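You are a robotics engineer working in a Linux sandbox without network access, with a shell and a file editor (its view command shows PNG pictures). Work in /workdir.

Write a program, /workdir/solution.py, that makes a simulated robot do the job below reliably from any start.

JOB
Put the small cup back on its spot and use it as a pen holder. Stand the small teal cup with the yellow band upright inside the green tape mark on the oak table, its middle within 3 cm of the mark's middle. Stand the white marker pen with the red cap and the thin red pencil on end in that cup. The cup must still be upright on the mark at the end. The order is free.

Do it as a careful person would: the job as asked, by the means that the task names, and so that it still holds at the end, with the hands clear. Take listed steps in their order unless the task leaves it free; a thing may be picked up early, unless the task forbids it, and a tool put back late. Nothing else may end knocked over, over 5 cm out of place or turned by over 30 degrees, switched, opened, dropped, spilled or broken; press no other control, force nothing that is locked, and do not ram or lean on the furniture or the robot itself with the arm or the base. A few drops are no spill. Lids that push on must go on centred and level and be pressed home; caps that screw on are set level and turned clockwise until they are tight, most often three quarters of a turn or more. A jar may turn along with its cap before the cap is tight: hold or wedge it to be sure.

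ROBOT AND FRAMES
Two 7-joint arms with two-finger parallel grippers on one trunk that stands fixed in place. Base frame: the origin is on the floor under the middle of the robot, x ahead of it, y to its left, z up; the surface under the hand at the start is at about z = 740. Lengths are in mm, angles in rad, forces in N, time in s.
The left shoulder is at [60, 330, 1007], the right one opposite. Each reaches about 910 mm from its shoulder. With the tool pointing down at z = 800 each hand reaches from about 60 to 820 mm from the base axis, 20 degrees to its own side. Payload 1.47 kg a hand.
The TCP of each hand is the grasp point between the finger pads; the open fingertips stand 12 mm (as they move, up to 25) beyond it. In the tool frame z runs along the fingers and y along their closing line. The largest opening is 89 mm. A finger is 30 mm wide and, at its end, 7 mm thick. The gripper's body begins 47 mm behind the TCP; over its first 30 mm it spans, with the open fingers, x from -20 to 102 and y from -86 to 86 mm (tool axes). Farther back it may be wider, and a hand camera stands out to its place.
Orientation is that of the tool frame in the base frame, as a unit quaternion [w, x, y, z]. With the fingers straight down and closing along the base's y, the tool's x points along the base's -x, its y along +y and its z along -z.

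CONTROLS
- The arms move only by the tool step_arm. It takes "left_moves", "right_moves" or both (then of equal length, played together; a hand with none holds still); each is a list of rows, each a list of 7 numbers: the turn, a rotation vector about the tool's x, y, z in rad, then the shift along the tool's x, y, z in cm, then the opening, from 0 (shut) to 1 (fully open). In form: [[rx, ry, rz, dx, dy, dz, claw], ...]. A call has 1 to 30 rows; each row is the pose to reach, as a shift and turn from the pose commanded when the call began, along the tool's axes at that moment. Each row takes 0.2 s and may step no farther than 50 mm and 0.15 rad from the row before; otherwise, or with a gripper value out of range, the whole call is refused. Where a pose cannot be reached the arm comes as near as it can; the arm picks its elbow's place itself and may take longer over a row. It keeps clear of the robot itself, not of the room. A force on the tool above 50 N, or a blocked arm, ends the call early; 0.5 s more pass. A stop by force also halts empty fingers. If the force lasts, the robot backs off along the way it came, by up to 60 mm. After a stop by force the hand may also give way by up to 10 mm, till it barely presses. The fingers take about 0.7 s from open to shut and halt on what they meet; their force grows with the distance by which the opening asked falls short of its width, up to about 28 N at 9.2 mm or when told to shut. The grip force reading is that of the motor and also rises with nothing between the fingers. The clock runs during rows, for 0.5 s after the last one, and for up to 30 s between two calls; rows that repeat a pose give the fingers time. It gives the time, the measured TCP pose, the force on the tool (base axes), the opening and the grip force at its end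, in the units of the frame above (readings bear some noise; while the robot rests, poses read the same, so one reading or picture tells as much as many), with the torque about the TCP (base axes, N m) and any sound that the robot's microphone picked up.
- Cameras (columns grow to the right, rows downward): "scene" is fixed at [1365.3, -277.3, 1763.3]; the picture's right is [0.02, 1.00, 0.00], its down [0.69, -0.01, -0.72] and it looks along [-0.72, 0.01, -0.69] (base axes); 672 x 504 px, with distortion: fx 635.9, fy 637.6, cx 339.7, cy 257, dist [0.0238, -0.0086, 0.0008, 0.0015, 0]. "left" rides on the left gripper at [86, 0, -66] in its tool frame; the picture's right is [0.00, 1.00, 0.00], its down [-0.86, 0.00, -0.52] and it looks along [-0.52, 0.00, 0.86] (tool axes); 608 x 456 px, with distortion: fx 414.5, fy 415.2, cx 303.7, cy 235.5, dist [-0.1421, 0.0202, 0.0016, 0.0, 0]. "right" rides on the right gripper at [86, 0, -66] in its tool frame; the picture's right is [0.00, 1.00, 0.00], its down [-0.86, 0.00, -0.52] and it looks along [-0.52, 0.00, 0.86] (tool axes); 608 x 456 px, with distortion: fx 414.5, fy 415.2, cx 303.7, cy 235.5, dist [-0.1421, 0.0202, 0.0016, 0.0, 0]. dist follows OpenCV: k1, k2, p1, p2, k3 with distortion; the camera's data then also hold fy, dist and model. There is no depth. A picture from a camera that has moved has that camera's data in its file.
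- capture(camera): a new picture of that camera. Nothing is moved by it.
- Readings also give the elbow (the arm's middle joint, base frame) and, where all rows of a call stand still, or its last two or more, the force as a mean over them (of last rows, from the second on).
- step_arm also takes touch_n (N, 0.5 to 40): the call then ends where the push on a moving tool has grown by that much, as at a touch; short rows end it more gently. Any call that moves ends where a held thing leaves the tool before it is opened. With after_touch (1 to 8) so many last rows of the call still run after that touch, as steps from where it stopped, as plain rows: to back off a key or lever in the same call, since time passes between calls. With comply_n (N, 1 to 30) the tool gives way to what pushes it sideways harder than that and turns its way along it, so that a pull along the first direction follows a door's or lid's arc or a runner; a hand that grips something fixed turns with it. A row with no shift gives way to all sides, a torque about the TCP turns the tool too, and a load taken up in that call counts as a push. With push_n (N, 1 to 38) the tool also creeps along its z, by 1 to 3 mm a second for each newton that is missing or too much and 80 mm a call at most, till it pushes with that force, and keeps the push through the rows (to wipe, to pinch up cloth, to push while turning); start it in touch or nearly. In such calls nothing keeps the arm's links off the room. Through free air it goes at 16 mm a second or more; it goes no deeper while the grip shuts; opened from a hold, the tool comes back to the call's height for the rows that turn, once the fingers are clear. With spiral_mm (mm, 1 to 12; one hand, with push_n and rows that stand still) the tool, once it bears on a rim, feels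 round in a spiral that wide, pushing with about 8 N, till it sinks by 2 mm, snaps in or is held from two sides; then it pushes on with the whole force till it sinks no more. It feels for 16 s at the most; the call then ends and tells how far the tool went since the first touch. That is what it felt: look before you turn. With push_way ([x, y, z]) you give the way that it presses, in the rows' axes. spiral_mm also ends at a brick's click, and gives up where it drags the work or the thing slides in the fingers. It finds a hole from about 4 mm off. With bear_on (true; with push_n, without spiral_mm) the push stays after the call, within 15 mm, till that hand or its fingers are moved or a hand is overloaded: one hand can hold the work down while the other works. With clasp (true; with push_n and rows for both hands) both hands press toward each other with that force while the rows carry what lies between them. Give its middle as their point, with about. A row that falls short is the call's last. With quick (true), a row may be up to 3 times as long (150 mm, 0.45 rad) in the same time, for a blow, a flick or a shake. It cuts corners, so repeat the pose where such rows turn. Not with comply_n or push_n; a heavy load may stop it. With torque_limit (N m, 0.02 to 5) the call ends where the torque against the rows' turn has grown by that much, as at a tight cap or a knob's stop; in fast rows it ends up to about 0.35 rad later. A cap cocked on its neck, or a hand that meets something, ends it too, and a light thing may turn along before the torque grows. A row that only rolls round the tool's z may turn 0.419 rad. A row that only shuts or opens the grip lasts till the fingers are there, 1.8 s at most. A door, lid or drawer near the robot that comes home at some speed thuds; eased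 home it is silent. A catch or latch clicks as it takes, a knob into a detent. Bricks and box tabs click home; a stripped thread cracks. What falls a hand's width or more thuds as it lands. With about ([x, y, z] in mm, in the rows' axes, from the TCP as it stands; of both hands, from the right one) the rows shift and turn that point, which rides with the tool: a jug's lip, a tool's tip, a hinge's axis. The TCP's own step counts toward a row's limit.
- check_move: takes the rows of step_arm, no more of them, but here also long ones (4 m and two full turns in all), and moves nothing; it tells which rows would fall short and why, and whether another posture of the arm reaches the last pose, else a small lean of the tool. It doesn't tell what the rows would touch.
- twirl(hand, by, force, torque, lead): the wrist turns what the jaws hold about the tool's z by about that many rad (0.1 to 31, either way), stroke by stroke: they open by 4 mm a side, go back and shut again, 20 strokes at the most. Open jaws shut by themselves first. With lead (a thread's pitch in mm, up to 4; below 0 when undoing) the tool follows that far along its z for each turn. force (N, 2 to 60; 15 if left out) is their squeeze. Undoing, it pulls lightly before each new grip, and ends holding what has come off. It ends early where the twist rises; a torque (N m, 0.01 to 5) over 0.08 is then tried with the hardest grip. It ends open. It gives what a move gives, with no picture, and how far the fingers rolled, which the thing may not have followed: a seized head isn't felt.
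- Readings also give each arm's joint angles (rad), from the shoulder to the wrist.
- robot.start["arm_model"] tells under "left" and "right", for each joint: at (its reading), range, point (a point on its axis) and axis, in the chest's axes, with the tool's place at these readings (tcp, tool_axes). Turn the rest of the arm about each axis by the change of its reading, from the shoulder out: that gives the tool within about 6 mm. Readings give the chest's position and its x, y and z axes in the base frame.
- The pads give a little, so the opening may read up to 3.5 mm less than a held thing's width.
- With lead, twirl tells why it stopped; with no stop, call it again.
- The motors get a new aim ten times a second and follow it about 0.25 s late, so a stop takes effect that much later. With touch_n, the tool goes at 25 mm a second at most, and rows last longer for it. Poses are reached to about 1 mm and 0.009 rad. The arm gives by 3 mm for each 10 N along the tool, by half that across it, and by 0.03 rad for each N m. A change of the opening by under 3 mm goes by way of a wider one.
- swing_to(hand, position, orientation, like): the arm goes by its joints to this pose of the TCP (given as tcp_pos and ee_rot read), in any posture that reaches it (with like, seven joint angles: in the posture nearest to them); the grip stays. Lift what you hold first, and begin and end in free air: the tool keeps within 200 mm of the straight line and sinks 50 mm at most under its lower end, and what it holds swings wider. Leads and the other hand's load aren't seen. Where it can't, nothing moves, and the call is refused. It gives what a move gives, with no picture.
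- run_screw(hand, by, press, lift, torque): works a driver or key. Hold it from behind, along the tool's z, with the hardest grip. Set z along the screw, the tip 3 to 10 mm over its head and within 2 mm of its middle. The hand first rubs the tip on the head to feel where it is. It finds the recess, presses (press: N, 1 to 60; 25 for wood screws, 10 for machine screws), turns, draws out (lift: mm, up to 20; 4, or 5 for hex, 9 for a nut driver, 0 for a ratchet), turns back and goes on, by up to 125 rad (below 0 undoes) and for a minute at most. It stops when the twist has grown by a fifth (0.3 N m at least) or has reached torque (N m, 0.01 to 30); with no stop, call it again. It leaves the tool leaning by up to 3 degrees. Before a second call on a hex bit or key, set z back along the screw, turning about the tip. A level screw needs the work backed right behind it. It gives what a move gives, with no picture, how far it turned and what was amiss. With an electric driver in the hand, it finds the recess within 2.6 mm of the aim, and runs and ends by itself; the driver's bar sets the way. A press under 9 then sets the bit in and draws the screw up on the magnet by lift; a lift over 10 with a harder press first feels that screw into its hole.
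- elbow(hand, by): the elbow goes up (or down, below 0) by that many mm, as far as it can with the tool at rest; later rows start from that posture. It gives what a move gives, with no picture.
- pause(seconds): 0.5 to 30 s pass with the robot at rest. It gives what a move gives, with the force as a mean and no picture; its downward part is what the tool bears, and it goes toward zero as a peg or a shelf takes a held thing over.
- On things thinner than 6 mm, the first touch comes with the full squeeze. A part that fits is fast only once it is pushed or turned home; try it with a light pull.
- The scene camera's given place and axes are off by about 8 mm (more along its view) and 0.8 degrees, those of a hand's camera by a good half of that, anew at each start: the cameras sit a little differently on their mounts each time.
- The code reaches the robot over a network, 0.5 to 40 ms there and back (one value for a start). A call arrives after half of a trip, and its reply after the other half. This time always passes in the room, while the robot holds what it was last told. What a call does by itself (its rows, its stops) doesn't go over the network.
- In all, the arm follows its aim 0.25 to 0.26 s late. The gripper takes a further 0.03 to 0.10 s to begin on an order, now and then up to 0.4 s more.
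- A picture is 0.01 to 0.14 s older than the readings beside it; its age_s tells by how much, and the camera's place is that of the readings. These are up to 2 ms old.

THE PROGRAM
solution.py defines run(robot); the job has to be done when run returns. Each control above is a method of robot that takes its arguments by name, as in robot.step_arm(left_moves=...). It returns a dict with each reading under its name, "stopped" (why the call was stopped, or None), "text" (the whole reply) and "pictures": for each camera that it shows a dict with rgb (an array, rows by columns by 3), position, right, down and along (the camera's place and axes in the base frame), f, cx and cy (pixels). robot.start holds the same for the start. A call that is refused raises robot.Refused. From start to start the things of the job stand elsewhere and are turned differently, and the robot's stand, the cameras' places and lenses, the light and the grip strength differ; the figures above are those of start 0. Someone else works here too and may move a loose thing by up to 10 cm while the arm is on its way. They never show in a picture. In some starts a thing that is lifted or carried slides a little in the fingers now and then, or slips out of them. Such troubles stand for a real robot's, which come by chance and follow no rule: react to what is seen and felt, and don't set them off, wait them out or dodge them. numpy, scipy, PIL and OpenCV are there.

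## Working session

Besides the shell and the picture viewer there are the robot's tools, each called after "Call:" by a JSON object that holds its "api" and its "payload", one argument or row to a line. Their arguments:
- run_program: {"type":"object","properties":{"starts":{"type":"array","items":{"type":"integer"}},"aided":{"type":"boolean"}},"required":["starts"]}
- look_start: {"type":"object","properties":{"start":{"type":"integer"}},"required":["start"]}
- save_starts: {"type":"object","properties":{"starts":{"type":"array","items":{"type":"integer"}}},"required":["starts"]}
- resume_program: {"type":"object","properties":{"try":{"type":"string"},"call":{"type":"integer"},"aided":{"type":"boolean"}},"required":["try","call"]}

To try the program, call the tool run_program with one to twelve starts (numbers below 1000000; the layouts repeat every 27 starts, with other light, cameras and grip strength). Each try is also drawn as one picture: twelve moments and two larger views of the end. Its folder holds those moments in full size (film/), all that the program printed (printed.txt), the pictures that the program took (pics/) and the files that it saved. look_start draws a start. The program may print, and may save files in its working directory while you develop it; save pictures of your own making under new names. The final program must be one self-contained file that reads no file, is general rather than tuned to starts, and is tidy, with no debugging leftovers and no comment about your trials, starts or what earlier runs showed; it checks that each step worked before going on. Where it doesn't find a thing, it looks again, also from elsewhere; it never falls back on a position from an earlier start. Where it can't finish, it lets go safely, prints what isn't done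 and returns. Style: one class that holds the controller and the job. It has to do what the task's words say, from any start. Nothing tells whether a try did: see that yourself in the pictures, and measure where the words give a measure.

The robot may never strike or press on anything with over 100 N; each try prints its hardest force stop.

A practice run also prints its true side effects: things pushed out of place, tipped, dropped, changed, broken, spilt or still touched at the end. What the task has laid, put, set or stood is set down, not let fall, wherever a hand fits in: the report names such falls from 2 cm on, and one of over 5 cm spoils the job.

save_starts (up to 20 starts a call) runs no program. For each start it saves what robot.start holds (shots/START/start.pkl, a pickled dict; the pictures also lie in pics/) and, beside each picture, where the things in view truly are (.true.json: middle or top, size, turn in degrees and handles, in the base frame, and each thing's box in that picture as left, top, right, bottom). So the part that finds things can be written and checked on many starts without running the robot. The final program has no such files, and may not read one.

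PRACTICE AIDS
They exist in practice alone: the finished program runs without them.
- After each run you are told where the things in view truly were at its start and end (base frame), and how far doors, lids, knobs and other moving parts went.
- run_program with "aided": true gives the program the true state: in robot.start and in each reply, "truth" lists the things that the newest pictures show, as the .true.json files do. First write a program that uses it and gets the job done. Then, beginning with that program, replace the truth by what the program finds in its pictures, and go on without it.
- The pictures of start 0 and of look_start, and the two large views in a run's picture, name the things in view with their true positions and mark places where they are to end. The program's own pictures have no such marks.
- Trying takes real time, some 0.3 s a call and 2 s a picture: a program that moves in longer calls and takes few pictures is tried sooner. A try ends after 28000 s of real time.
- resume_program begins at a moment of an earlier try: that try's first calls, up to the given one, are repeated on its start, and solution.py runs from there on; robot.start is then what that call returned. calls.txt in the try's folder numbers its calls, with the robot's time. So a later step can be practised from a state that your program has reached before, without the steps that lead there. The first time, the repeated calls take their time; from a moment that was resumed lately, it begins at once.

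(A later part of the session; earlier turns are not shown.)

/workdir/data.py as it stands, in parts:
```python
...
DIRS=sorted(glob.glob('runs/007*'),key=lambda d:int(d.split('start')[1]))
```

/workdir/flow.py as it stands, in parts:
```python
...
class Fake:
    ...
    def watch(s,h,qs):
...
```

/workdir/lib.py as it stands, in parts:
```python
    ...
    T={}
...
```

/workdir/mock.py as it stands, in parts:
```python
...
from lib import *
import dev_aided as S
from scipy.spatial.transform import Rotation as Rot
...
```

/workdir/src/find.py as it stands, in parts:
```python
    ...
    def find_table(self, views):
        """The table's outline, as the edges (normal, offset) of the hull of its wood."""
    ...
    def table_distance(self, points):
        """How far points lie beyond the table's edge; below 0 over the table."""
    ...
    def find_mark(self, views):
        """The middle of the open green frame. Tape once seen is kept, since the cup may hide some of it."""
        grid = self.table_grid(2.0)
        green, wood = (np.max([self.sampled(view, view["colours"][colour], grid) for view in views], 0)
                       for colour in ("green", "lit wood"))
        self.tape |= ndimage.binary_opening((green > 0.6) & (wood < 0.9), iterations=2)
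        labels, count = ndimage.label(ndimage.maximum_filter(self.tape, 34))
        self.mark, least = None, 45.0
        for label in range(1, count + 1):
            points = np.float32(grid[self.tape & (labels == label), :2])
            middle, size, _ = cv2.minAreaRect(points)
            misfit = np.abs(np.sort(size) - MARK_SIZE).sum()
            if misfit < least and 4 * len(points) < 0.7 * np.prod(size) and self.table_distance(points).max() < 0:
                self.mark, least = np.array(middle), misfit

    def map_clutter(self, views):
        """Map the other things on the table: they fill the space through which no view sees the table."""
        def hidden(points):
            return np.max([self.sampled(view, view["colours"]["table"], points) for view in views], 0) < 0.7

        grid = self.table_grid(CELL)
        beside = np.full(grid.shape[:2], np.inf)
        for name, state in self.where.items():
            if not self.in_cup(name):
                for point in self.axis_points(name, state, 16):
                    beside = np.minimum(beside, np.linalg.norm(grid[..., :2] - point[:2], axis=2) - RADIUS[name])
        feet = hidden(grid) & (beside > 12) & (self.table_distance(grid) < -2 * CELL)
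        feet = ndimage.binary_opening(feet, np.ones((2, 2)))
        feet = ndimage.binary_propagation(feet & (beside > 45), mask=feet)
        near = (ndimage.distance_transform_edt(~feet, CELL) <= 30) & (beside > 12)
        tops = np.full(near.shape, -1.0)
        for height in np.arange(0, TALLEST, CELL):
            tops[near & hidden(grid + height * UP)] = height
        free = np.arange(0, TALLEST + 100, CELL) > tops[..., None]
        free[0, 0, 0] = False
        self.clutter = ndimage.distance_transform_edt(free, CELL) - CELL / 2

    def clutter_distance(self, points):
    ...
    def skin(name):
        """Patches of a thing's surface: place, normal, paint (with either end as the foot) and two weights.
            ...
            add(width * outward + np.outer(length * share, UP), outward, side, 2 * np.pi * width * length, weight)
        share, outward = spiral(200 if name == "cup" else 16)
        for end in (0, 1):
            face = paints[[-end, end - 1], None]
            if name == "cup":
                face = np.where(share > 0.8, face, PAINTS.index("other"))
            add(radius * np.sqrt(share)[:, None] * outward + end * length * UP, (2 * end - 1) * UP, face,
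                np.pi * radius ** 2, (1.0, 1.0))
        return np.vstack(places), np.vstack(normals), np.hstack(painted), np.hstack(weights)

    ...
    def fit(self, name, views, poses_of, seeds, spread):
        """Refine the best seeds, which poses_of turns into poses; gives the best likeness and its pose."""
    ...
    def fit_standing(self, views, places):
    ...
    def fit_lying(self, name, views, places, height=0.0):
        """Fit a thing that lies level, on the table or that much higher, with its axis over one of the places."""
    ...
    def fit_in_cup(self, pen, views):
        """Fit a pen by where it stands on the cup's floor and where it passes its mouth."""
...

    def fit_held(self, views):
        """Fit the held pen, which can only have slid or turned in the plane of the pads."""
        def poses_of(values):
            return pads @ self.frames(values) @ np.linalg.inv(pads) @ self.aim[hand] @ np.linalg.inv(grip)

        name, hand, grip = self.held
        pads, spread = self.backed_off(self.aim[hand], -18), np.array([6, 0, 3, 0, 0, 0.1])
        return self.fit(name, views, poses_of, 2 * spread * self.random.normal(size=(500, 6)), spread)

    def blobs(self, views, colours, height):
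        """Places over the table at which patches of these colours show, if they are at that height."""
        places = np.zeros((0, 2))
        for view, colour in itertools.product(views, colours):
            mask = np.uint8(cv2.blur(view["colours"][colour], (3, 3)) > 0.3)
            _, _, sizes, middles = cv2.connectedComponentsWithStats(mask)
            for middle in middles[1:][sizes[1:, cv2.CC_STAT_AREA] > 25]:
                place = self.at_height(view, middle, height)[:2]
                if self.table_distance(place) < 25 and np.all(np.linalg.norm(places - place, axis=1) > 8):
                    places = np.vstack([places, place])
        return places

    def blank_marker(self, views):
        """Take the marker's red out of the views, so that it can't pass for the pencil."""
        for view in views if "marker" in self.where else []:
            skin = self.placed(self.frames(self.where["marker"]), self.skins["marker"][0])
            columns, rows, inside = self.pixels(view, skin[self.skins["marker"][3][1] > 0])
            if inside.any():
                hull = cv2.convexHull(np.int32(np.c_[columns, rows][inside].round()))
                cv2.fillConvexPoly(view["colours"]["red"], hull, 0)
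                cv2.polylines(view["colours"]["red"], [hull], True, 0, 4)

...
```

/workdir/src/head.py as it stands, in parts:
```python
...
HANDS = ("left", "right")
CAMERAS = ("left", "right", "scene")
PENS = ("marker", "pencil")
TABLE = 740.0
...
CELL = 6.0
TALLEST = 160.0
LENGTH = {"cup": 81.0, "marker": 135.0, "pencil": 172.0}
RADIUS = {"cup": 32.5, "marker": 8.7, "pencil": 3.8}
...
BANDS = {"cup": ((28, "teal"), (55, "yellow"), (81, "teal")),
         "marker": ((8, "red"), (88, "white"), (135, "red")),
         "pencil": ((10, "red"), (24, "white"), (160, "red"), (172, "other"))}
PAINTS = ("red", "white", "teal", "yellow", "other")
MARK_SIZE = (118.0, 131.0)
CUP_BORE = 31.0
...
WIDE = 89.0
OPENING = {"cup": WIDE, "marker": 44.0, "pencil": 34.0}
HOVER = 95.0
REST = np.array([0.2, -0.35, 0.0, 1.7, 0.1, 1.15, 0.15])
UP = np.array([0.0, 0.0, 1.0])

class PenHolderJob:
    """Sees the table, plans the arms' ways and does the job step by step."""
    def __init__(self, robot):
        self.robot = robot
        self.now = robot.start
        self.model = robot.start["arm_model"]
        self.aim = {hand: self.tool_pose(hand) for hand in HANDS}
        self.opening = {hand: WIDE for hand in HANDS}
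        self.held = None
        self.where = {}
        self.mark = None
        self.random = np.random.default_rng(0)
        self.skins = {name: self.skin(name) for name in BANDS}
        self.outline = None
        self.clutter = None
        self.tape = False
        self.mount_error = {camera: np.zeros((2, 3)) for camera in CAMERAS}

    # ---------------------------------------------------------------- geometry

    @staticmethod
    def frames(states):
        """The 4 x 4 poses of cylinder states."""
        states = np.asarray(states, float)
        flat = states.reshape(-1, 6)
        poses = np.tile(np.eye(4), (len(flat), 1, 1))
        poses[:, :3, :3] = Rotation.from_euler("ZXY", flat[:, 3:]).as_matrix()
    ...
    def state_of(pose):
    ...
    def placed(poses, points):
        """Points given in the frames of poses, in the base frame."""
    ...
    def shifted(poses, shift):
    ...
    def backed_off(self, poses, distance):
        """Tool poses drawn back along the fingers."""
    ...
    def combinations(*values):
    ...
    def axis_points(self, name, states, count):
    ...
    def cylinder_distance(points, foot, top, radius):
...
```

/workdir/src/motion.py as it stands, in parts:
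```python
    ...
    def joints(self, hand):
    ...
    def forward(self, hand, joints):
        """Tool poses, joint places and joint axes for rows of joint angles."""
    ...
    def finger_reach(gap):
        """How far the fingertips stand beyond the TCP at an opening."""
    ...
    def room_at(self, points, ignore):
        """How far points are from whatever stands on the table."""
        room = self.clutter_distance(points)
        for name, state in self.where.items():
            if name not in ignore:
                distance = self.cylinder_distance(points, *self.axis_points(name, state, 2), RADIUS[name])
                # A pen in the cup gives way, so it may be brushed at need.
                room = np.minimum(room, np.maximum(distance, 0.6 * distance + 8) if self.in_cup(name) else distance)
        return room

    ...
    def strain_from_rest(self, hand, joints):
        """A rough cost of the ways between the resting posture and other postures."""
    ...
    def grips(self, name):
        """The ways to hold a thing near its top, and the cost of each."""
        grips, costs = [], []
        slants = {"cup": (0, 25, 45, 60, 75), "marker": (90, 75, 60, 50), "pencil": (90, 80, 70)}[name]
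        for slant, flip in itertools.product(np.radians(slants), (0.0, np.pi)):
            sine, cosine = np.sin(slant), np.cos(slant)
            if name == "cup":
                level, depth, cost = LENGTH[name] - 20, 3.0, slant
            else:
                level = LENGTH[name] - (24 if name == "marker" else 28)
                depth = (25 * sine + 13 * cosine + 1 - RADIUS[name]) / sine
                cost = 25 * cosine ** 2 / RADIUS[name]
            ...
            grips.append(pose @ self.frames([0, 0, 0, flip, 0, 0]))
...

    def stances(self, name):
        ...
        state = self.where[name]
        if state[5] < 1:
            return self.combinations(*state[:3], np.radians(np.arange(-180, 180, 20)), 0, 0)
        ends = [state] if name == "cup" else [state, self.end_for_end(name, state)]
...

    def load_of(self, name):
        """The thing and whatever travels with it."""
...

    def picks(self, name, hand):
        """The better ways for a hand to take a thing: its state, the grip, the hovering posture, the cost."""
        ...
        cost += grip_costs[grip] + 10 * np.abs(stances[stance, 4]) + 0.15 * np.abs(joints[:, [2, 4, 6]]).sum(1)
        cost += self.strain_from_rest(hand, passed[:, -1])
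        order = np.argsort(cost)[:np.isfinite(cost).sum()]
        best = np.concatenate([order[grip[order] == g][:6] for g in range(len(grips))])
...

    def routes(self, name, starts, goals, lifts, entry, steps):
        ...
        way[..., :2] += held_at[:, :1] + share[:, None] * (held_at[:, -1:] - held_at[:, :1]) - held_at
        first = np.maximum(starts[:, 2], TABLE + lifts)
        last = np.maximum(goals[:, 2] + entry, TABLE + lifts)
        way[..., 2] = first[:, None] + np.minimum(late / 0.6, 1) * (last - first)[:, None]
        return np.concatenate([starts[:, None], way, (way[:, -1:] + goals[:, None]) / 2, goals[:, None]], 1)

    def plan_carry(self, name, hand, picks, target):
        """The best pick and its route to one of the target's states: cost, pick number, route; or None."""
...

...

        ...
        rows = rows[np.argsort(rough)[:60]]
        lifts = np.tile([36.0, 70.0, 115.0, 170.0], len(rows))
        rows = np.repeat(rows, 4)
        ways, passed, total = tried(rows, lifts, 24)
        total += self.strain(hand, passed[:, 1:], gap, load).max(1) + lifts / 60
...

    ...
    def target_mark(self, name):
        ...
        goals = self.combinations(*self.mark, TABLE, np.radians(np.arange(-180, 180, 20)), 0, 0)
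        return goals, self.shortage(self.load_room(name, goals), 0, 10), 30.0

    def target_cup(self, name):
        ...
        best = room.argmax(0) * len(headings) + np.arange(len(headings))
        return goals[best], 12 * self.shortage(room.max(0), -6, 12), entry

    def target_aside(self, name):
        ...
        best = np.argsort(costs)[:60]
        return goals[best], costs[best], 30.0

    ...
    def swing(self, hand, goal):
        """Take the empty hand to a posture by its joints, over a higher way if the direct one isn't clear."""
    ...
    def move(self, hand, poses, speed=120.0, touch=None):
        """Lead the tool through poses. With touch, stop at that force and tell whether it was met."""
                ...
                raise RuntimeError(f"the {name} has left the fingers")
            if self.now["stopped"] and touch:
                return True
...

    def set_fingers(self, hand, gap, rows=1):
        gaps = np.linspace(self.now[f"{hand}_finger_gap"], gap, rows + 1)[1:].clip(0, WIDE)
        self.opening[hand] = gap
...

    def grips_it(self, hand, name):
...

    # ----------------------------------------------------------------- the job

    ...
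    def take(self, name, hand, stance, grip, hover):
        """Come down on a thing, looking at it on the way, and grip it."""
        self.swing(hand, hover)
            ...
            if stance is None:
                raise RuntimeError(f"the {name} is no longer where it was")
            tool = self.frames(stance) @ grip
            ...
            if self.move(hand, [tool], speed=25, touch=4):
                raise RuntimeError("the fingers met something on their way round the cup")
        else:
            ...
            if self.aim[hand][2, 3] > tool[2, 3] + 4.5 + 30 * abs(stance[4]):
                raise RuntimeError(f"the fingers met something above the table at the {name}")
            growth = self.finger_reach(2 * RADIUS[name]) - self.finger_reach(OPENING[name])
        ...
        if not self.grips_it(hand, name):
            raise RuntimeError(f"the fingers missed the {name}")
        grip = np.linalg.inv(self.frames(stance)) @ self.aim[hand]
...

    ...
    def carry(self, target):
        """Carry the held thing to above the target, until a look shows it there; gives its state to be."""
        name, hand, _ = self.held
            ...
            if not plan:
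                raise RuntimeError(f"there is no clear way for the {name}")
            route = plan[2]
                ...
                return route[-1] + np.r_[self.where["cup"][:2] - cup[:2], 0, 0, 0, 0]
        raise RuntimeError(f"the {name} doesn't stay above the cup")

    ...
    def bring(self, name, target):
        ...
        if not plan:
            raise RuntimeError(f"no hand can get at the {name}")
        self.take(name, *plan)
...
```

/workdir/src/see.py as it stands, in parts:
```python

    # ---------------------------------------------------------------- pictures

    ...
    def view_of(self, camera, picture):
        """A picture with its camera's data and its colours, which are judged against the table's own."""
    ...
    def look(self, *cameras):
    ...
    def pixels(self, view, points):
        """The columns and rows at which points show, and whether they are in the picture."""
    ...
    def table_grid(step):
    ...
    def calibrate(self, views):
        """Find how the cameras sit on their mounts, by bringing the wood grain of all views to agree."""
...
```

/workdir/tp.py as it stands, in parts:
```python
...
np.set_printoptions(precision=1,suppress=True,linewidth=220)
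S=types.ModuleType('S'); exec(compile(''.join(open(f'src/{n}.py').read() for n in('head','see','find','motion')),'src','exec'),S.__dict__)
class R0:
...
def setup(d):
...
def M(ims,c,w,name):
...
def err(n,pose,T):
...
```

```bash
cd /workdir && export OMP_NUM_THREADS=1 && cp -r src src_old && python - <<'E'
import re
def sub(f,a,b):
    s=open(f).read(); assert s.count(a)==1,(f,a,s.count(a)); open(f,'w').write(s.replace(a,b))
def cut(f,a,b,new=''):
    s=open(f).read(); i=s.index(a); k=s.index(b,i) if b else len(s); open(f,'w').write(s[:i]+new+s[k:])
H,F,Mo='src/head.py','src/find.py','src/motion.py'
sub(H,'((10, "red"), (24, "white"), (160, "red"), (172, "other"))','((8, "red"), (21, "other"), (156, "red"), (172, "other"))')
sub(H,'MARK_SIZE =','''# The likeness from which a thing counts as seen in one picture.
SEEN = {"cup": 0.11, "marker": 0.36, "pencil": 0.2}
MARK_SIZE =''')
sub(H,'UP = np','''# Turns of the joints, from rest, for a look at the table's near edge and for further looks.
NEAR_LOOK = (0, 0, 0, 0, 0, 0.45, 0)
FURTHER_LOOKS = ((0, 0.45, 0, 0, 0, -0.45, 0), (0, 0.3, 0, 0, 0, -0.6, -0.6), (0, 0.2, 0, 0.3, 0, -0.2, 0.6))
UP = np''')
sub(H,'HOVER = 95.0\n','HOVER = 95.0\nLIFTS = (16.0, 36.0, 70.0, 115.0, 170.0)\n')
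cut(H,'        self.held = None','    # ------','''        self.held = None  # (name, hand, grip)
        self.where = {}  # the state of each thing, as last seen
        self.stood = set()  # the pens that were felt down onto the cup's floor
        self.mark = None
        self.tape = False
        # Until the table has been looked at, no place counts as over it and all of it as full.
        self.outline = np.array([[0.0, 0.0, 1000.0]])
        self.clutter = np.arange(-TALLEST, 100, CELL)[None, None]
        self.leeway = 0.0
        self.setbacks = 0
        self.mount_error = {camera: np.zeros((2, 3)) for camera in CAMERAS}
        self.skins = {name: self.skin(name) for name in BANDS}
        self.random = np.random.default_rng(0)

''')
sub(F,'self.mark, least = None, 45.0','least = 45.0')
cut(F,'        tops = np.full(near.shape','        free[0, 0, 0]','''        heights = np.arange(0, TALLEST + 100, CELL)
        filled = np.dstack([near & hidden(grid + height * UP) for height in heights[heights < TALLEST]])
        filled = ndimage.binary_propagation(feet[..., None] & (heights[heights < TALLEST] == 0), mask=filled)
        free = heights > np.where(filled, heights[heights < TALLEST], -1).max(2, keepdims=True)
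''')
sub(F,'''        return np.vstack(places), np.vstack(normals), np.hstack(painted), np.hstack(weights)''','''        # The pencil's ferrule and point look much like the table, so they count neither way.
        telling = (np.hstack(painted) != PAINTS.index("other")) | (name == "cup")
        weights = np.hstack(weights)[:, None, None] * telling[:, None]
        return np.vstack(places), np.vstack(normals), np.hstack(painted), weights''')
cut(F,'    def fit_held','    def blobs','''    def fit_near(self, name, views, pose, pivot, spread):
        """Fit a thing that may have shifted and turned a little from a pose, in the frame of a pivot."""
        def poses_of(values):
            return pivot @ self.frames(values) @ np.linalg.inv(pivot) @ pose

        seeds = np.linspace(0, 3, 700)[:, None] * spread * self.random.normal(size=(700, 6))
        return self.fit(name, views, poses_of, seeds, spread)

''')
cut(F,'    def blank_marker',None,'''    def without_marker(self, view):
        """A view with the marker's red taken out, so that it can't pass for the pencil."""
        places = self.skins["marker"][0]
        body = places[np.hypot(*places[:, :2].T) < RADIUS["marker"] + 1]
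        columns, rows, inside = self.pixels(view, self.placed(self.frames(self.where["marker"]), body))
        red = view["colours"]["red"].copy()
        if inside.any():
            hull = cv2.convexHull(np.int32(np.c_[columns, rows][inside].round()))
            cv2.fillConvexPoly(red, hull, 0)
            cv2.polylines(red, [hull], True, 0, 2)
        return {**view, "colours": {**view["colours"], "red": red}}

    def find(self, name, views):
        """Note where a thing is, however it stands or lies, or forget it if the views don't show it."""
        if name == "pencil" and "marker" in self.where:
            views = [self.without_marker(view) for view in views]
        if name == "cup":
            places = self.blobs(views, ("teal", "yellow"), 55)
            fits = [(*self.fit_standing(views, places), 3.0), (*self.fit_lying(name, views, places), 3.0)]
        else:
            fits = [(*self.fit_lying(name, views, self.blobs(views, ["red"], RADIUS[name])), 2.5)]
        if name in PENS and self.stands("cup"):
            places = self.blobs(views, ["red"], LENGTH["cup"] + RADIUS[name])
            places = places[np.linalg.norm(places - self.where["cup"][:2], axis=1) < 80]
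            fits += [(*self.fit_lying(name, views, places, LENGTH["cup"]), 2.5),
                     (*self.fit_in_cup(name, views), 0.9 if name in self.stood else 1.8)]
        likeness, pose, pictures = max(fits, key=lambda fit: fit[0] / fit[2])
        self.where.pop(name, None)
        if likeness > pictures * SEEN[name]:
            self.where[name] = self.state_of(pose)
            if not self.stands(name):
                self.stood.discard(name)

    def follow(self, name, views):
        """Refine where a thing is; tells whether it is still about where it was."""
        pose = self.frames(self.where[name])
        middle = self.shifted(np.eye(4), self.axis_points(name, self.where[name], 3)[1])
        likeness, found = self.fit_near(name, views, pose, middle, (4, 4, 0, 0 if self.stands(name) else 0.05, 0, 0))
        moved = self.placed(found - pose, np.outer((0, LENGTH[name]), UP))
        if likeness < SEEN[name] or np.linalg.norm(moved, axis=1).max() > 22:
            return False
        self.where[name] = self.state_of(found)
        return True

    def follow_held(self, views):
        """Correct the grip if the held thing has plainly slid or turned between the pads."""
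        name, hand, grip = self.held
        pose = self.aim[hand] @ np.linalg.inv(grip)
        likeness, found = self.fit_near(name, views, pose, self.backed_off(self.aim[hand], -18), (6, 0.7, 3, 0, 0, 0.1))
        if likeness > 1.3 * max(self.likeness(name, views, pose[None])[0], 0) + SEEN[name]:
            self.held = (name, hand, np.linalg.inv(found) @ self.aim[hand])

''')
sub(Mo,'room = self.clutter_distance(points)\n','room = self.clutter_distance(points) + self.leeway\n')
sub(Mo,'LENGTH[name] - 20, 3.0, slant','LENGTH[name] - 29, 6.0, slant')
sub(Mo,'''        cost += self.strain_from_rest(hand, passed[:, -1])
''','''        cost += self.strain_from_rest(hand, passed[:, -1]) + self.variety(len(tools))[index]
''')
sub(Mo,'''    def picks(self''','''    def variety(self, count):
        """Chance costs that grow with the setbacks in a row, so that another way gets its turn."""
        return 1.5 * max(self.setbacks - 1, 0) * self.random.random(count)

    def picks(self''')
sub(Mo,'''        if state[5] < 1:
            return self.combinations(*state''','''        if self.stands(name):
            return self.combinations(*state''')
cut(Mo,'        first = np.maximum(starts','        return np.concatenate([starts','''        hang = RADIUS[name] * np.sin(way[..., 5])
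        first = np.maximum(starts[:, 2] - hang[:, 0], TABLE + lifts)
        last = np.maximum(goals[:, 2] - hang[:, -1] + entry, TABLE + lifts)
        way[..., 2] = first[:, None] + np.minimum(late / 0.6, 1) * (last - first)[:, None] + hang
''')
sub(Mo,'''        lifts = np.tile([36.0, 70.0, 115.0, 170.0], len(rows))
        rows = np.repeat(rows, 4)
''','''        rows, lifts = np.repeat(rows, len(LIFTS)), np.tile(LIFTS, len(rows))
''')
sub(Mo,'0, 10), 30.0','0, 10), LIFTS[0]')
sub(Mo,'costs[best], 30.0','costs[best], LIFTS[0]')
sub(Mo,'-6, 12), entry','-6, 12) + self.variety(len(best)), entry')
sub(Mo,'''            if self.now["stopped"] and touch:''','''            if touch and "force" in (self.now["stopped"] or ""):''')
cut(Mo,'    # ----------------------------------------------------------------- the job',None)
E
cat > src/job.py <<'E'
    # ----------------------------------------------------------------- looking

    def go_to_rest(self, turns=0.0):
        for hand in sorted(HANDS, key=lambda hand: self.aim[hand][2, 3]):
            self.swing(hand, REST + turns)
            if self.opening[hand] < WIDE:
                self.set_fingers(hand, WIDE)

    def find_all(self, views):
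        self.find_mark(views)
        for name in BANDS:
            self.find(name, views)

    def survey(self):
        """Find the mark, the cup and the pens, from more places while any is missing, and map the rest."""
        self.go_to_rest(NEAR_LOOK)
        views = self.look(*HANDS)
        self.go_to_rest()
        views += self.look(*CAMERAS)
        if self.mark is None:
            first = [self.view_of(camera, picture) for camera, picture in self.robot.start["pictures"].items()]
            self.calibrate(first + views)
            self.find_table(first + views)
        self.find_all(views)
        for turns in FURTHER_LOOKS:
            if self.mark is None or len(self.where) < len(BANDS):
                self.go_to_rest(turns)
                views += self.look(*HANDS)
                self.find_all(views)
        self.map_clutter(views)
        self.go_to_rest()

    def look_closely(self, name, hand):
        if not self.follow(name, self.look(hand, "scene")):
            raise RuntimeError(f"the {name} is no longer where it was")

    def look_at_load(self):
        """With a pen held over the cup, see that both are where they are thought to be."""
        views = self.look(*CAMERAS)
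        self.follow_held(views)
        if not self.follow("cup", views):
            for name in self.load_of("cup"):
                self.find(name, views)
        if not self.stands("cup"):
            raise RuntimeError("the cup no longer stands in sight")

    # ------------------------------------------------------- taking and putting

    def take(self, name, hand, stance, grip, hover):
        """Come down on a thing, looking at it on the way, and grip it."""
        def tool():
            return self.frames(self.where[name]) @ grip

        self.where[name] = stance
        self.swing(hand, hover)
        self.look_closely(name, hand)
        self.opening[hand] = OPENING[name]
        near = 56.0 if name == "cup" else 25.0
        if self.move(hand, [self.backed_off(tool(), near)], speed=80, touch=4 if self.leeway else None):
            raise RuntimeError(f"the hand met something on its way to the {name}")
        self.look_closely(name, hand)
        if name == "cup":
            self.move(hand, [self.backed_off(tool(), near)])
            if self.move(hand, [tool()], speed=25, touch=4):
                raise RuntimeError("the fingers met something on their way round the cup")
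        else:
            if self.feel_down(hand, tool(), 20, 5, 6, touch=3) > 4.5 + 30 * abs(stance[4]):
                raise RuntimeError(f"the fingers met something above the table at the {name}")
            growth = self.finger_reach(2 * RADIUS[name]) - self.finger_reach(OPENING[name])
            self.move(hand, [self.shifted(self.aim[hand], (growth + 0.7) * UP)])
        self.set_fingers(hand, 2 * RADIUS[name] + 9, rows=3)
        self.set_fingers(hand, 0.0)
        if not self.grips_it(hand, name):
            raise RuntimeError(f"the fingers missed the {name}")
        grip = np.linalg.inv(self.frames(self.where[name])) @ self.aim[hand]
        grip[1, 3] = 0.0
        self.held = (name, hand, grip)

    def feel_down(self, hand, goal, above, slow, below, touch):
        """From above a tool pose go down, at last slowly, to a touch; tells how far above the pose that was."""
        self.move(hand, [self.shifted(goal, above * UP)], speed=60)
        if not self.move(hand, [self.shifted(goal, slow * UP)], speed=25, touch=touch):
            self.move(hand, [self.shifted(goal, -below * UP)], speed=7, touch=touch)
        return self.aim[hand][2, 3] - goal[2, 3]

    def held_state(self):
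        _, hand, grip = self.held
        return self.state_of(self.aim[hand] @ np.linalg.inv(grip))

    def carry(self, target):
        """Carry the held thing to above the target, until a look shows it there; gives its state to be."""
        name, hand, _ = self.held
        for _ in range(5):
            grip = self.held[2]
            pick = self.held_state()[None], grip[None], self.joints(hand)[None], np.zeros(1)
            plan = self.plan_carry(name, hand, pick, target(name))
            if not plan:
                raise RuntimeError(f"there is no clear way for the {name}")
            route = plan[2]
            self.move(hand, self.frames(route[1:-2]) @ grip, speed=110)
            if target != self.target_cup:
                return route[-1]
            cup = self.where["cup"][:3]
            self.look_at_load()
            shift = self.where["cup"][:3] - cup
            if np.linalg.norm(shift) < 8 and np.linalg.norm(self.held_state()[:3] - route[-3, :3]) < 10:
                return route[-1] + np.r_[shift, 0, 0, 0]
        raise RuntimeError(f"the {name} doesn't stay above the cup")

    def put(self, target):
        """Set the held thing down at the target, coming anew if it bears on something too early."""
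        name, hand, _ = self.held
        for tolerance in (16, 26, 36, 46) if target == self.target_cup else (46,):
            goal = self.carry(target)
            above, height = self.aim[hand], self.held_state()[2] - goal[2]
            if self.feel_down(hand, self.frames(goal) @ self.held[2], height, 12, 14, touch=2) < tolerance:
                return self.let_go()
            self.setbacks += 1
            self.move(hand, [above], speed=60)
        raise RuntimeError(f"the {name} doesn't go all the way down")

    def let_go(self):
        name, hand, _ = self.held
        motion = self.frames(self.held_state()) @ np.linalg.inv(self.frames(self.where[name]))
        for part in self.load_of(name):
            self.where[part] = self.state_of(motion @ self.frames(self.where[part]))
        self.stood |= set(filter(self.in_cup, [name]))
        self.held = None
        self.set_fingers(hand, OPENING[name], rows=5)
        clear = self.backed_off(self.aim[hand], 80) if name == "cup" else self.shifted(self.aim[hand], 75 * UP)
        self.move(hand, [clear], speed=80)

    def free_hand(self, hand):
        """Set down on the spot whatever is still between the fingers, open them and rise."""
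        if not self.opening[hand]:
            gap = self.now[f"{hand}_finger_gap"]
            if gap > 1.0:
                self.move(hand, [self.shifted(self.aim[hand], (TABLE - self.aim[hand][2, 3]) * UP)], speed=25, touch=3)
            self.set_fingers(hand, min(gap + 30, WIDE), rows=3)
        if self.aim[hand][2, 3] < TABLE + 300:
            self.move(hand, [self.shifted(self.aim[hand], 70 * UP)], speed=80)

    # ----------------------------------------------------------------- the job

    def stands(self, name):
        return name in self.where and self.where[name][5] < 1

    def in_cup(self, name):
        return name in PENS and self.stands(name)

    def is_done(self, name):
        if name in PENS:
            return self.in_cup(name)
        return self.mark is not None and self.stands(name) and np.linalg.norm(self.where[name][:2] - self.mark) < 15

    def apart(self, name, other):
        line, ends = self.axis_points(name, self.where[name], 12), self.axis_points(other, self.where[other], 2)
        return self.cylinder_distance(line, *ends, RADIUS[other]).min() - RADIUS[name]

    def blocks_mark(self, pen):
        """Whether the cup, once on its mark, would stand on a pen or keep the fingers from it."""
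        if pen not in self.where or self.in_cup(pen):
            return False
        cup, self.where["cup"] = self.where["cup"], np.r_[self.mark, TABLE, 0, 0, 0]
        room = self.apart(pen, "cup")
        blocks = room < 12 or room < 80 and not any(self.picks(pen, hand) for hand in HANDS)
        self.where["cup"] = cup
        return blocks

    def bring(self, name, target):
        """Bring a thing to the target; where no hand can do that at once, set it or a close neighbour aside."""
        neighbours = [other for other in self.where
                      if other != name and not self.in_cup(other) and self.apart(other, name) < 80]
        options = [(name, target)] + [(thing, self.target_aside) for thing in (name, *neighbours)]
        # The map shows things somewhat larger than they are, so at need the hand feels its way nearer to them.
        for self.leeway, (thing, target) in itertools.product((0.0, 14.0), options):
            plan = self.plan(thing, target(thing))
            if plan:
                self.take(thing, *plan)
                return self.put(target)
        raise RuntimeError(f"no hand can get at the {name}")

    def advance(self):
        """Look at the table and do the next step; tells whether nothing more can be done."""
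        self.survey()
        if self.mark is None or "cup" not in self.where:
            return True
        if self.is_done("cup"):
            steps = [(pen, self.target_cup) for pen in PENS if pen in self.where and not self.is_done(pen)]
        else:
            steps = [(pen, self.target_aside) for pen in PENS if self.blocks_mark(pen)] + [("cup", self.target_mark)]
        if steps:
            self.bring(*steps[0])
        self.setbacks = 0
        return not steps

    def attempt(self, action, *arguments):
        """Do an action; tells whether it went through, and its result."""
        try:
            return True, action(*arguments)
        except (RuntimeError, self.robot.Refused) as setback:
            print(f"Setback at {self.now['t']:.0f} s: {setback}")
            return False, None

    def recover(self):
        if self.held:
            self.attempt(self.put, self.target_aside)
        self.held = None
        for hand in HANDS:
            any(self.attempt(self.free_hand, hand)[0] for _ in range(3))

    def run(self):
        for _ in range(30):
            went_through, finished = self.attempt(self.advance)
            if not went_through:
                self.setbacks += 1
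                self.recover()
            if finished or self.setbacks > 9:
                break
        self.attempt(self.go_to_rest)
        missing = [name for name in BANDS if not self.is_done(name)]
        for name in missing:
            print(f"Not done: the {name} wasn't seen standing {'in the cup' if name in PENS else 'on the mark'}.")
        if not missing:
            print("Done: the cup stands on its mark with the marker and the pencil in it.")


def run(robot):
    PenHolderJob(robot).run()
E
cat > src/debug.py <<'E'


def _trace():
    import functools
    J=PenHolderJob; np.set_printoptions(precision=2,suppress=True,linewidth=200)
    def wrap(n,show):
        f=getattr(J,n)
        def g(self,*a,**k):
            r=f(self,*a,**k); _notes.append(f"{self.now['t']:6.1f} {n} {show(self,a,r)}"); return r
        setattr(J,n,g)
    wrap('fit',lambda s,a,r:(a[0],a[2].__qualname__.split('.')[1],len(a[1]),round(float(r[0]),2),None if r[1] is None else s.state_of(r[1])))
    wrap('feel_down',lambda s,a,r:round(r,1))
    wrap('follow_held',lambda s,a,r:s.held_state())
    wrap('plan_carry',lambda s,a,r:(a[0],a[1],r and (round(r[0],1),r[2][0],r[2][1,2],r[2][-1])))
    wrap('survey',lambda s,a,r:(s.mark,list(s.where),_maps.append((s.clutter<0).sum(2).astype('u1'))))
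_notes=[]; _maps=[]; _trace()
_run = run
def run(robot):
    import pickle, time
    log=[('start',{},robot.start)]
    class Proxy:
        def __getattr__(self,k):
            v=getattr(robot,k)
            if k in('start','Refused'): return v
            def f(**a):
                r=v(**a); log.append((k,a,r)); return r
            return f
    t=time.time()
    try: _run(Proxy())
    finally:
        pickle.dump(log,open('log.pkl','wb')); open('notes.txt','w').write('\n'.join(_notes)+'\n'); pickle.dump(_maps,open('maps.pkl','wb')); print('real',round(time.time()-t),'cpu',round(time.process_time()))
E
cat > build.sh <<'E'
cat src/head.py src/see.py src/find.py src/motion.py src/job.py > final.py
if [ "$1" = final ]; then cp final.py solution.py; else cat final.py src/debug.py $1 > solution.py; fi
E
sh build.sh; sed -i "s/'find','motion')/'find','motion','job')/" tp.py; df -h /workdir | tail -1; du -sh runs
cat > t11.py <<'E'
from tp import *
ims=[]
for d in DIRS[int(sys.argv[1])::2]:
    j,G=setup(d); V=G[0]['views']+G[1]['views']+G[2]['views']; j.calibrate(V); j.find_table(V); print(d)
    R=[g for g in G if g['kind']=='rest']; F=[]; fit=j.fit
    def f(*a): r=fit(*a); F.append(round(float(r[0]),2)); return r
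    j.fit=f
    for g in [R[0]]+R[1:][-2:]:
        t=time.time(); V=g['views']+(G[1]['views'] if g is R[0] else []); o=[]; j.find_mark(V)
        for n in N:
            j.stood={'pencil','marker'}; F.clear(); j.find(n,V)
            o+=[n[0],list(F),err(n,j.frames(j.where[n]),g['T']) if n in j.where else None]
        if g is R[0]:
            j.map_clutter(V); top=(j.clutter<0).sum(2)*6; im=cv2.applyColorMap(np.uint8(top*1.5),cv2.COLORMAP_JET)[...,::-1].copy(); im[top==0]=(j.table_distance(j.table_grid(6))<0)[top==0,None]*90; ims.append(im[::-1,::-1].copy())
        print('  ',*o[6:],round(time.time()-t,1))
M(ims,3,534,f'v/c{sys.argv[1]}.png')
for t in ((0,)*7,S.NEAR_LOOK)+S.FURTHER_LOOKS:
    p=j.forward('left',(S.REST+t)[None])[0][0]; print(p[:3,3],(p@[86,0,-66,1])[:3],100*(p@[-.517,0,.856,0])[:3])
E
(python t11.py 0 > f1.txt & python t11.py 1 > f2.txt; wait; paste f1.txt f2.txt)
```

```text
/dev/vda        252G  2.4G   79G   3% /
879M	runs
runs/007_start0	runs/007_start1
   p [1.98, 0.0, 0.0] [3.4 1.  0.2] 3.5	   p [3.47, 0.0, -0.01] [2.3 1.5 0.1] 3.7
   p [1.95, 0.0, -0.0] [2.8 0.9 0.5] 2.0	   p [1.95, 0.0, 0.0] [ 2.7  1.2 -0.1] 2.1
   p [0.06, 0.01, 0.15] None 2.0	   p [0.04, -0.08, 0.91] [ 1.3 -1.5  0.1  1.2  1.4] 2.1
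runs/007_start2	runs/007_start3
   p [2.62, 0.0, -0.1] [ 1.3 -0.9 -0.4] 3.4	   p [1.82, 0.0, -0.0] [ 2.8 -0.2  0.3] 3.5
   p [1.64, 0.0, -0.0] [ 2.8 -0.9 -0.2] 1.9	   p [1.78, 0.0, 0.0] [3.9 0.2 0.4] 2.0
   p [0.13, -0.02, 0.99] [ 0.  -0.3 -1.2 -0.1  0.5] 2.5	   p [-0.01, 0.12, 0.75] [-0.3  0.2  0.2 -1.8 -0.7] 2.3
runs/007_start6	runs/007_start7
   p [3.05, 0.0, -0.06] [ 2.9  0.7 -0.7] 3.5	   p [1.93, 0.0, -0.05] [ 4.2  1.3 -0.6] 3.5
   p [1.76, 0.0, -0.01] [ 3.5  0.7 -0.8] 2.2	   p [1.92, 0.0, -0.01] [ 2.5  1.3 -0.4] 2.4
   p [0.16, -0.0, 0.55] [-1.5 -1.9 -0.9 -0.2  0.4] 2.5	   p [0.07, 0.0, 0.48] [-1.6 -0.   1.4  0.7  1.1] 2.4
runs/007_start9	runs/007_start10
   p [3.12, 0.0, -0.0] [ 1.6 -1.5 -0.1] 3.9	   p [2.5, 0.0, -0.1] [ 0.5 -1.1  0.1] 3.5
   p [1.73, 0.0, -0.0] [ 1.8 -1.8  0.2] 2.1	   p [1.72, -0.21, -0.03] [ 1.4 -1.4  0.3] 2.2
   p [0.2, -0.24, 0.65] [-1.5  0.6 -0.4 -1.5 -1. ] 2.4	   p [0.09, -0.46, 0.57] [ 0.3  0.1 -1.2  0.1  1.2] 2.3
runs/007_start15	runs/007_start17
   p [3.5, 0.0, -0.13] [ 2.5  0.3 -0.5] 3.7	   p [3.33, 0.0, -0.18] [2.4 1.4 0.8] 4.1
   p [2.12, 0.0, -0.05] [ 3.7  0.1 -0.6] 2.2	   p [1.97, 0.0, -0.19] [4.1 1.6 0.6] 2.0
   p [0.28, -0.46, 0.28] [-1.1 -1.6 -4.4  0.9  0.5] 2.3	runs/007_start21
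runs/007_start18	   p [2.04, -0.5, -0.0] [ 0.6 -0.9 -0.5] 4.3
   p [2.7, 0.0, -0.21] [0.8 0.7 0. ] 4.0	   p [1.95, 0.0, -0.01] [ 2.8 -0.1  0.2] 2.2
   p [1.63, 0.0, 0.01] [-0.1  0.9  0.6] 2.1	   p [0.02, -0.28, 0.92] [ 1.2  1.4 -0.4 -0.8 -0.8] 2.5
   p [0.14, -0.08, 0.86] [-1.2 -2.3  0.1 -0.1  1.5] 2.1	[ 521.3  216.7 1299.6] [ 554.1  232.8 1401.6] [  6.3 -19.2 -97.9]
[ 521.1  216.6 1299.5] [ 554.   232.7 1401.6] [  6.3 -19.2 -97.9]	[ 434.9  228.6 1224.3] [ 508.5  233.2 1303.7] [-36.7  -9.  -92.6]
[ 434.7  228.6 1224.2] [ 508.4  233.2 1303.7] [-36.7  -9.  -92.6]	[ 686.7  192.7 1139.2] [ 719.   210.2 1241.2] [  6.9 -18.8 -98. ]
[ 686.6  192.6 1139.2] [ 718.9  210.1 1241.1] [  6.9 -18.8 -98. ]	[ 675.9  198.6 1269. ] [ 663.2  173.4 1373.6] [ 43.6   5.4 -89.8]
[ 675.8  198.5 1268.9] [ 663.1  173.4 1373.6] [ 43.6   5.4 -89.8]	[ 560.   212.7 1078.3] [ 608.1  271.7 1155.5] [-14.5 -42.2 -89.5]
[ 559.9  212.6 1078.3] [ 608.   271.6 1155.5] [-14.6 -42.2 -89.5]	
```

```bash
cd /workdir && export OMP_NUM_THREADS=1 && sed -i 's/0.9 if name in self.stood/0.8 if name in self.stood/' src/find.py && sh build.sh && sed -i 's/import dev_aided as S/import final as S/' mock.py && cat > t14.py <<'E'
from flow import *
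for s in (0,1,3,7,27,28,30,34,2,4,5,6,8,9):
    f=Fake(s); j=f.j; f.watch('right',f.q['right'][None]); p0=f.pole; n=[0]; sw=f.swing_to
    def w(**k): n[0]+=1; return sw(**k)
    f.swing_to=w
    j.go_to_rest(S.NEAR_LOOK); p1=f.pole; n1=n[0]; f.pole=1e9; j.go_to_rest()
    for t in S.FURTHER_LOOKS: j.go_to_rest(t)
    print(s,round(p0),round(p1),round(f.pole),n1,n,round(f.dev),round(f.sink),np.array(f.start['right_joint angles']))
E
python t14.py
```

```text
0 137 104 74 3 [11] 30 0 [-1.24 -0.38  0.7   1.87  0.25  1.57  2.57]
1 57 57 53 3 [11] 43 0 [ 1.17 -0.86 -0.6   2.12 -0.45  1.77 -2.49]
3 10 9 123 3 [11] 20 0 [-1.1  -0.58  0.47  1.99  0.25  1.68  2.46]
7 57 57 52 3 [11] 31 0 [-1.07 -0.6   0.57  2.14  0.31  1.53  2.55]
27 134 104 73 3 [11] 34 0 [-1.07 -0.59  0.6   2.12  0.32  1.53  2.58]
28 43 43 53 4 [12] 21 0 [ 1.31 -0.88 -0.65  2.08 -0.5   1.79 -2.41]
30 57 57 123 3 [11] 19 0 [-1.23 -0.37  0.7   1.83  0.24  1.6   2.58]
34 73 73 53 2 [10] 34 0 [-1.03 -0.41  0.38  2.06  0.15  1.47  2.45]
2 581 507 309 3 [11] 31 0 [ 0.09  0.13  0.43  1.66 -0.06  1.36 -2.62]
4 612 463 252 5 [13] 19 0 [ 1.47 -0.36 -0.89  2.04 -0.28  1.34 -2.46]
5 601 463 252 3 [11] 17 0 [ 1.26 -0.25 -0.72  2.02 -0.17  1.31 -2.54]
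6 982 466 261 4 [12] 60 0 [-0.48  0.14 -0.23  1.54  0.03  1.47  2.43]
8 655 463 252 4 [12] 18 0 [ 1.42 -0.55 -0.84  2.13 -0.41  1.41 -2.42]
9 618 463 252 4 [12] 17 0 [ 0.75 -0.23 -0.08  1.86 -0.02  1.51 -2.47]
```

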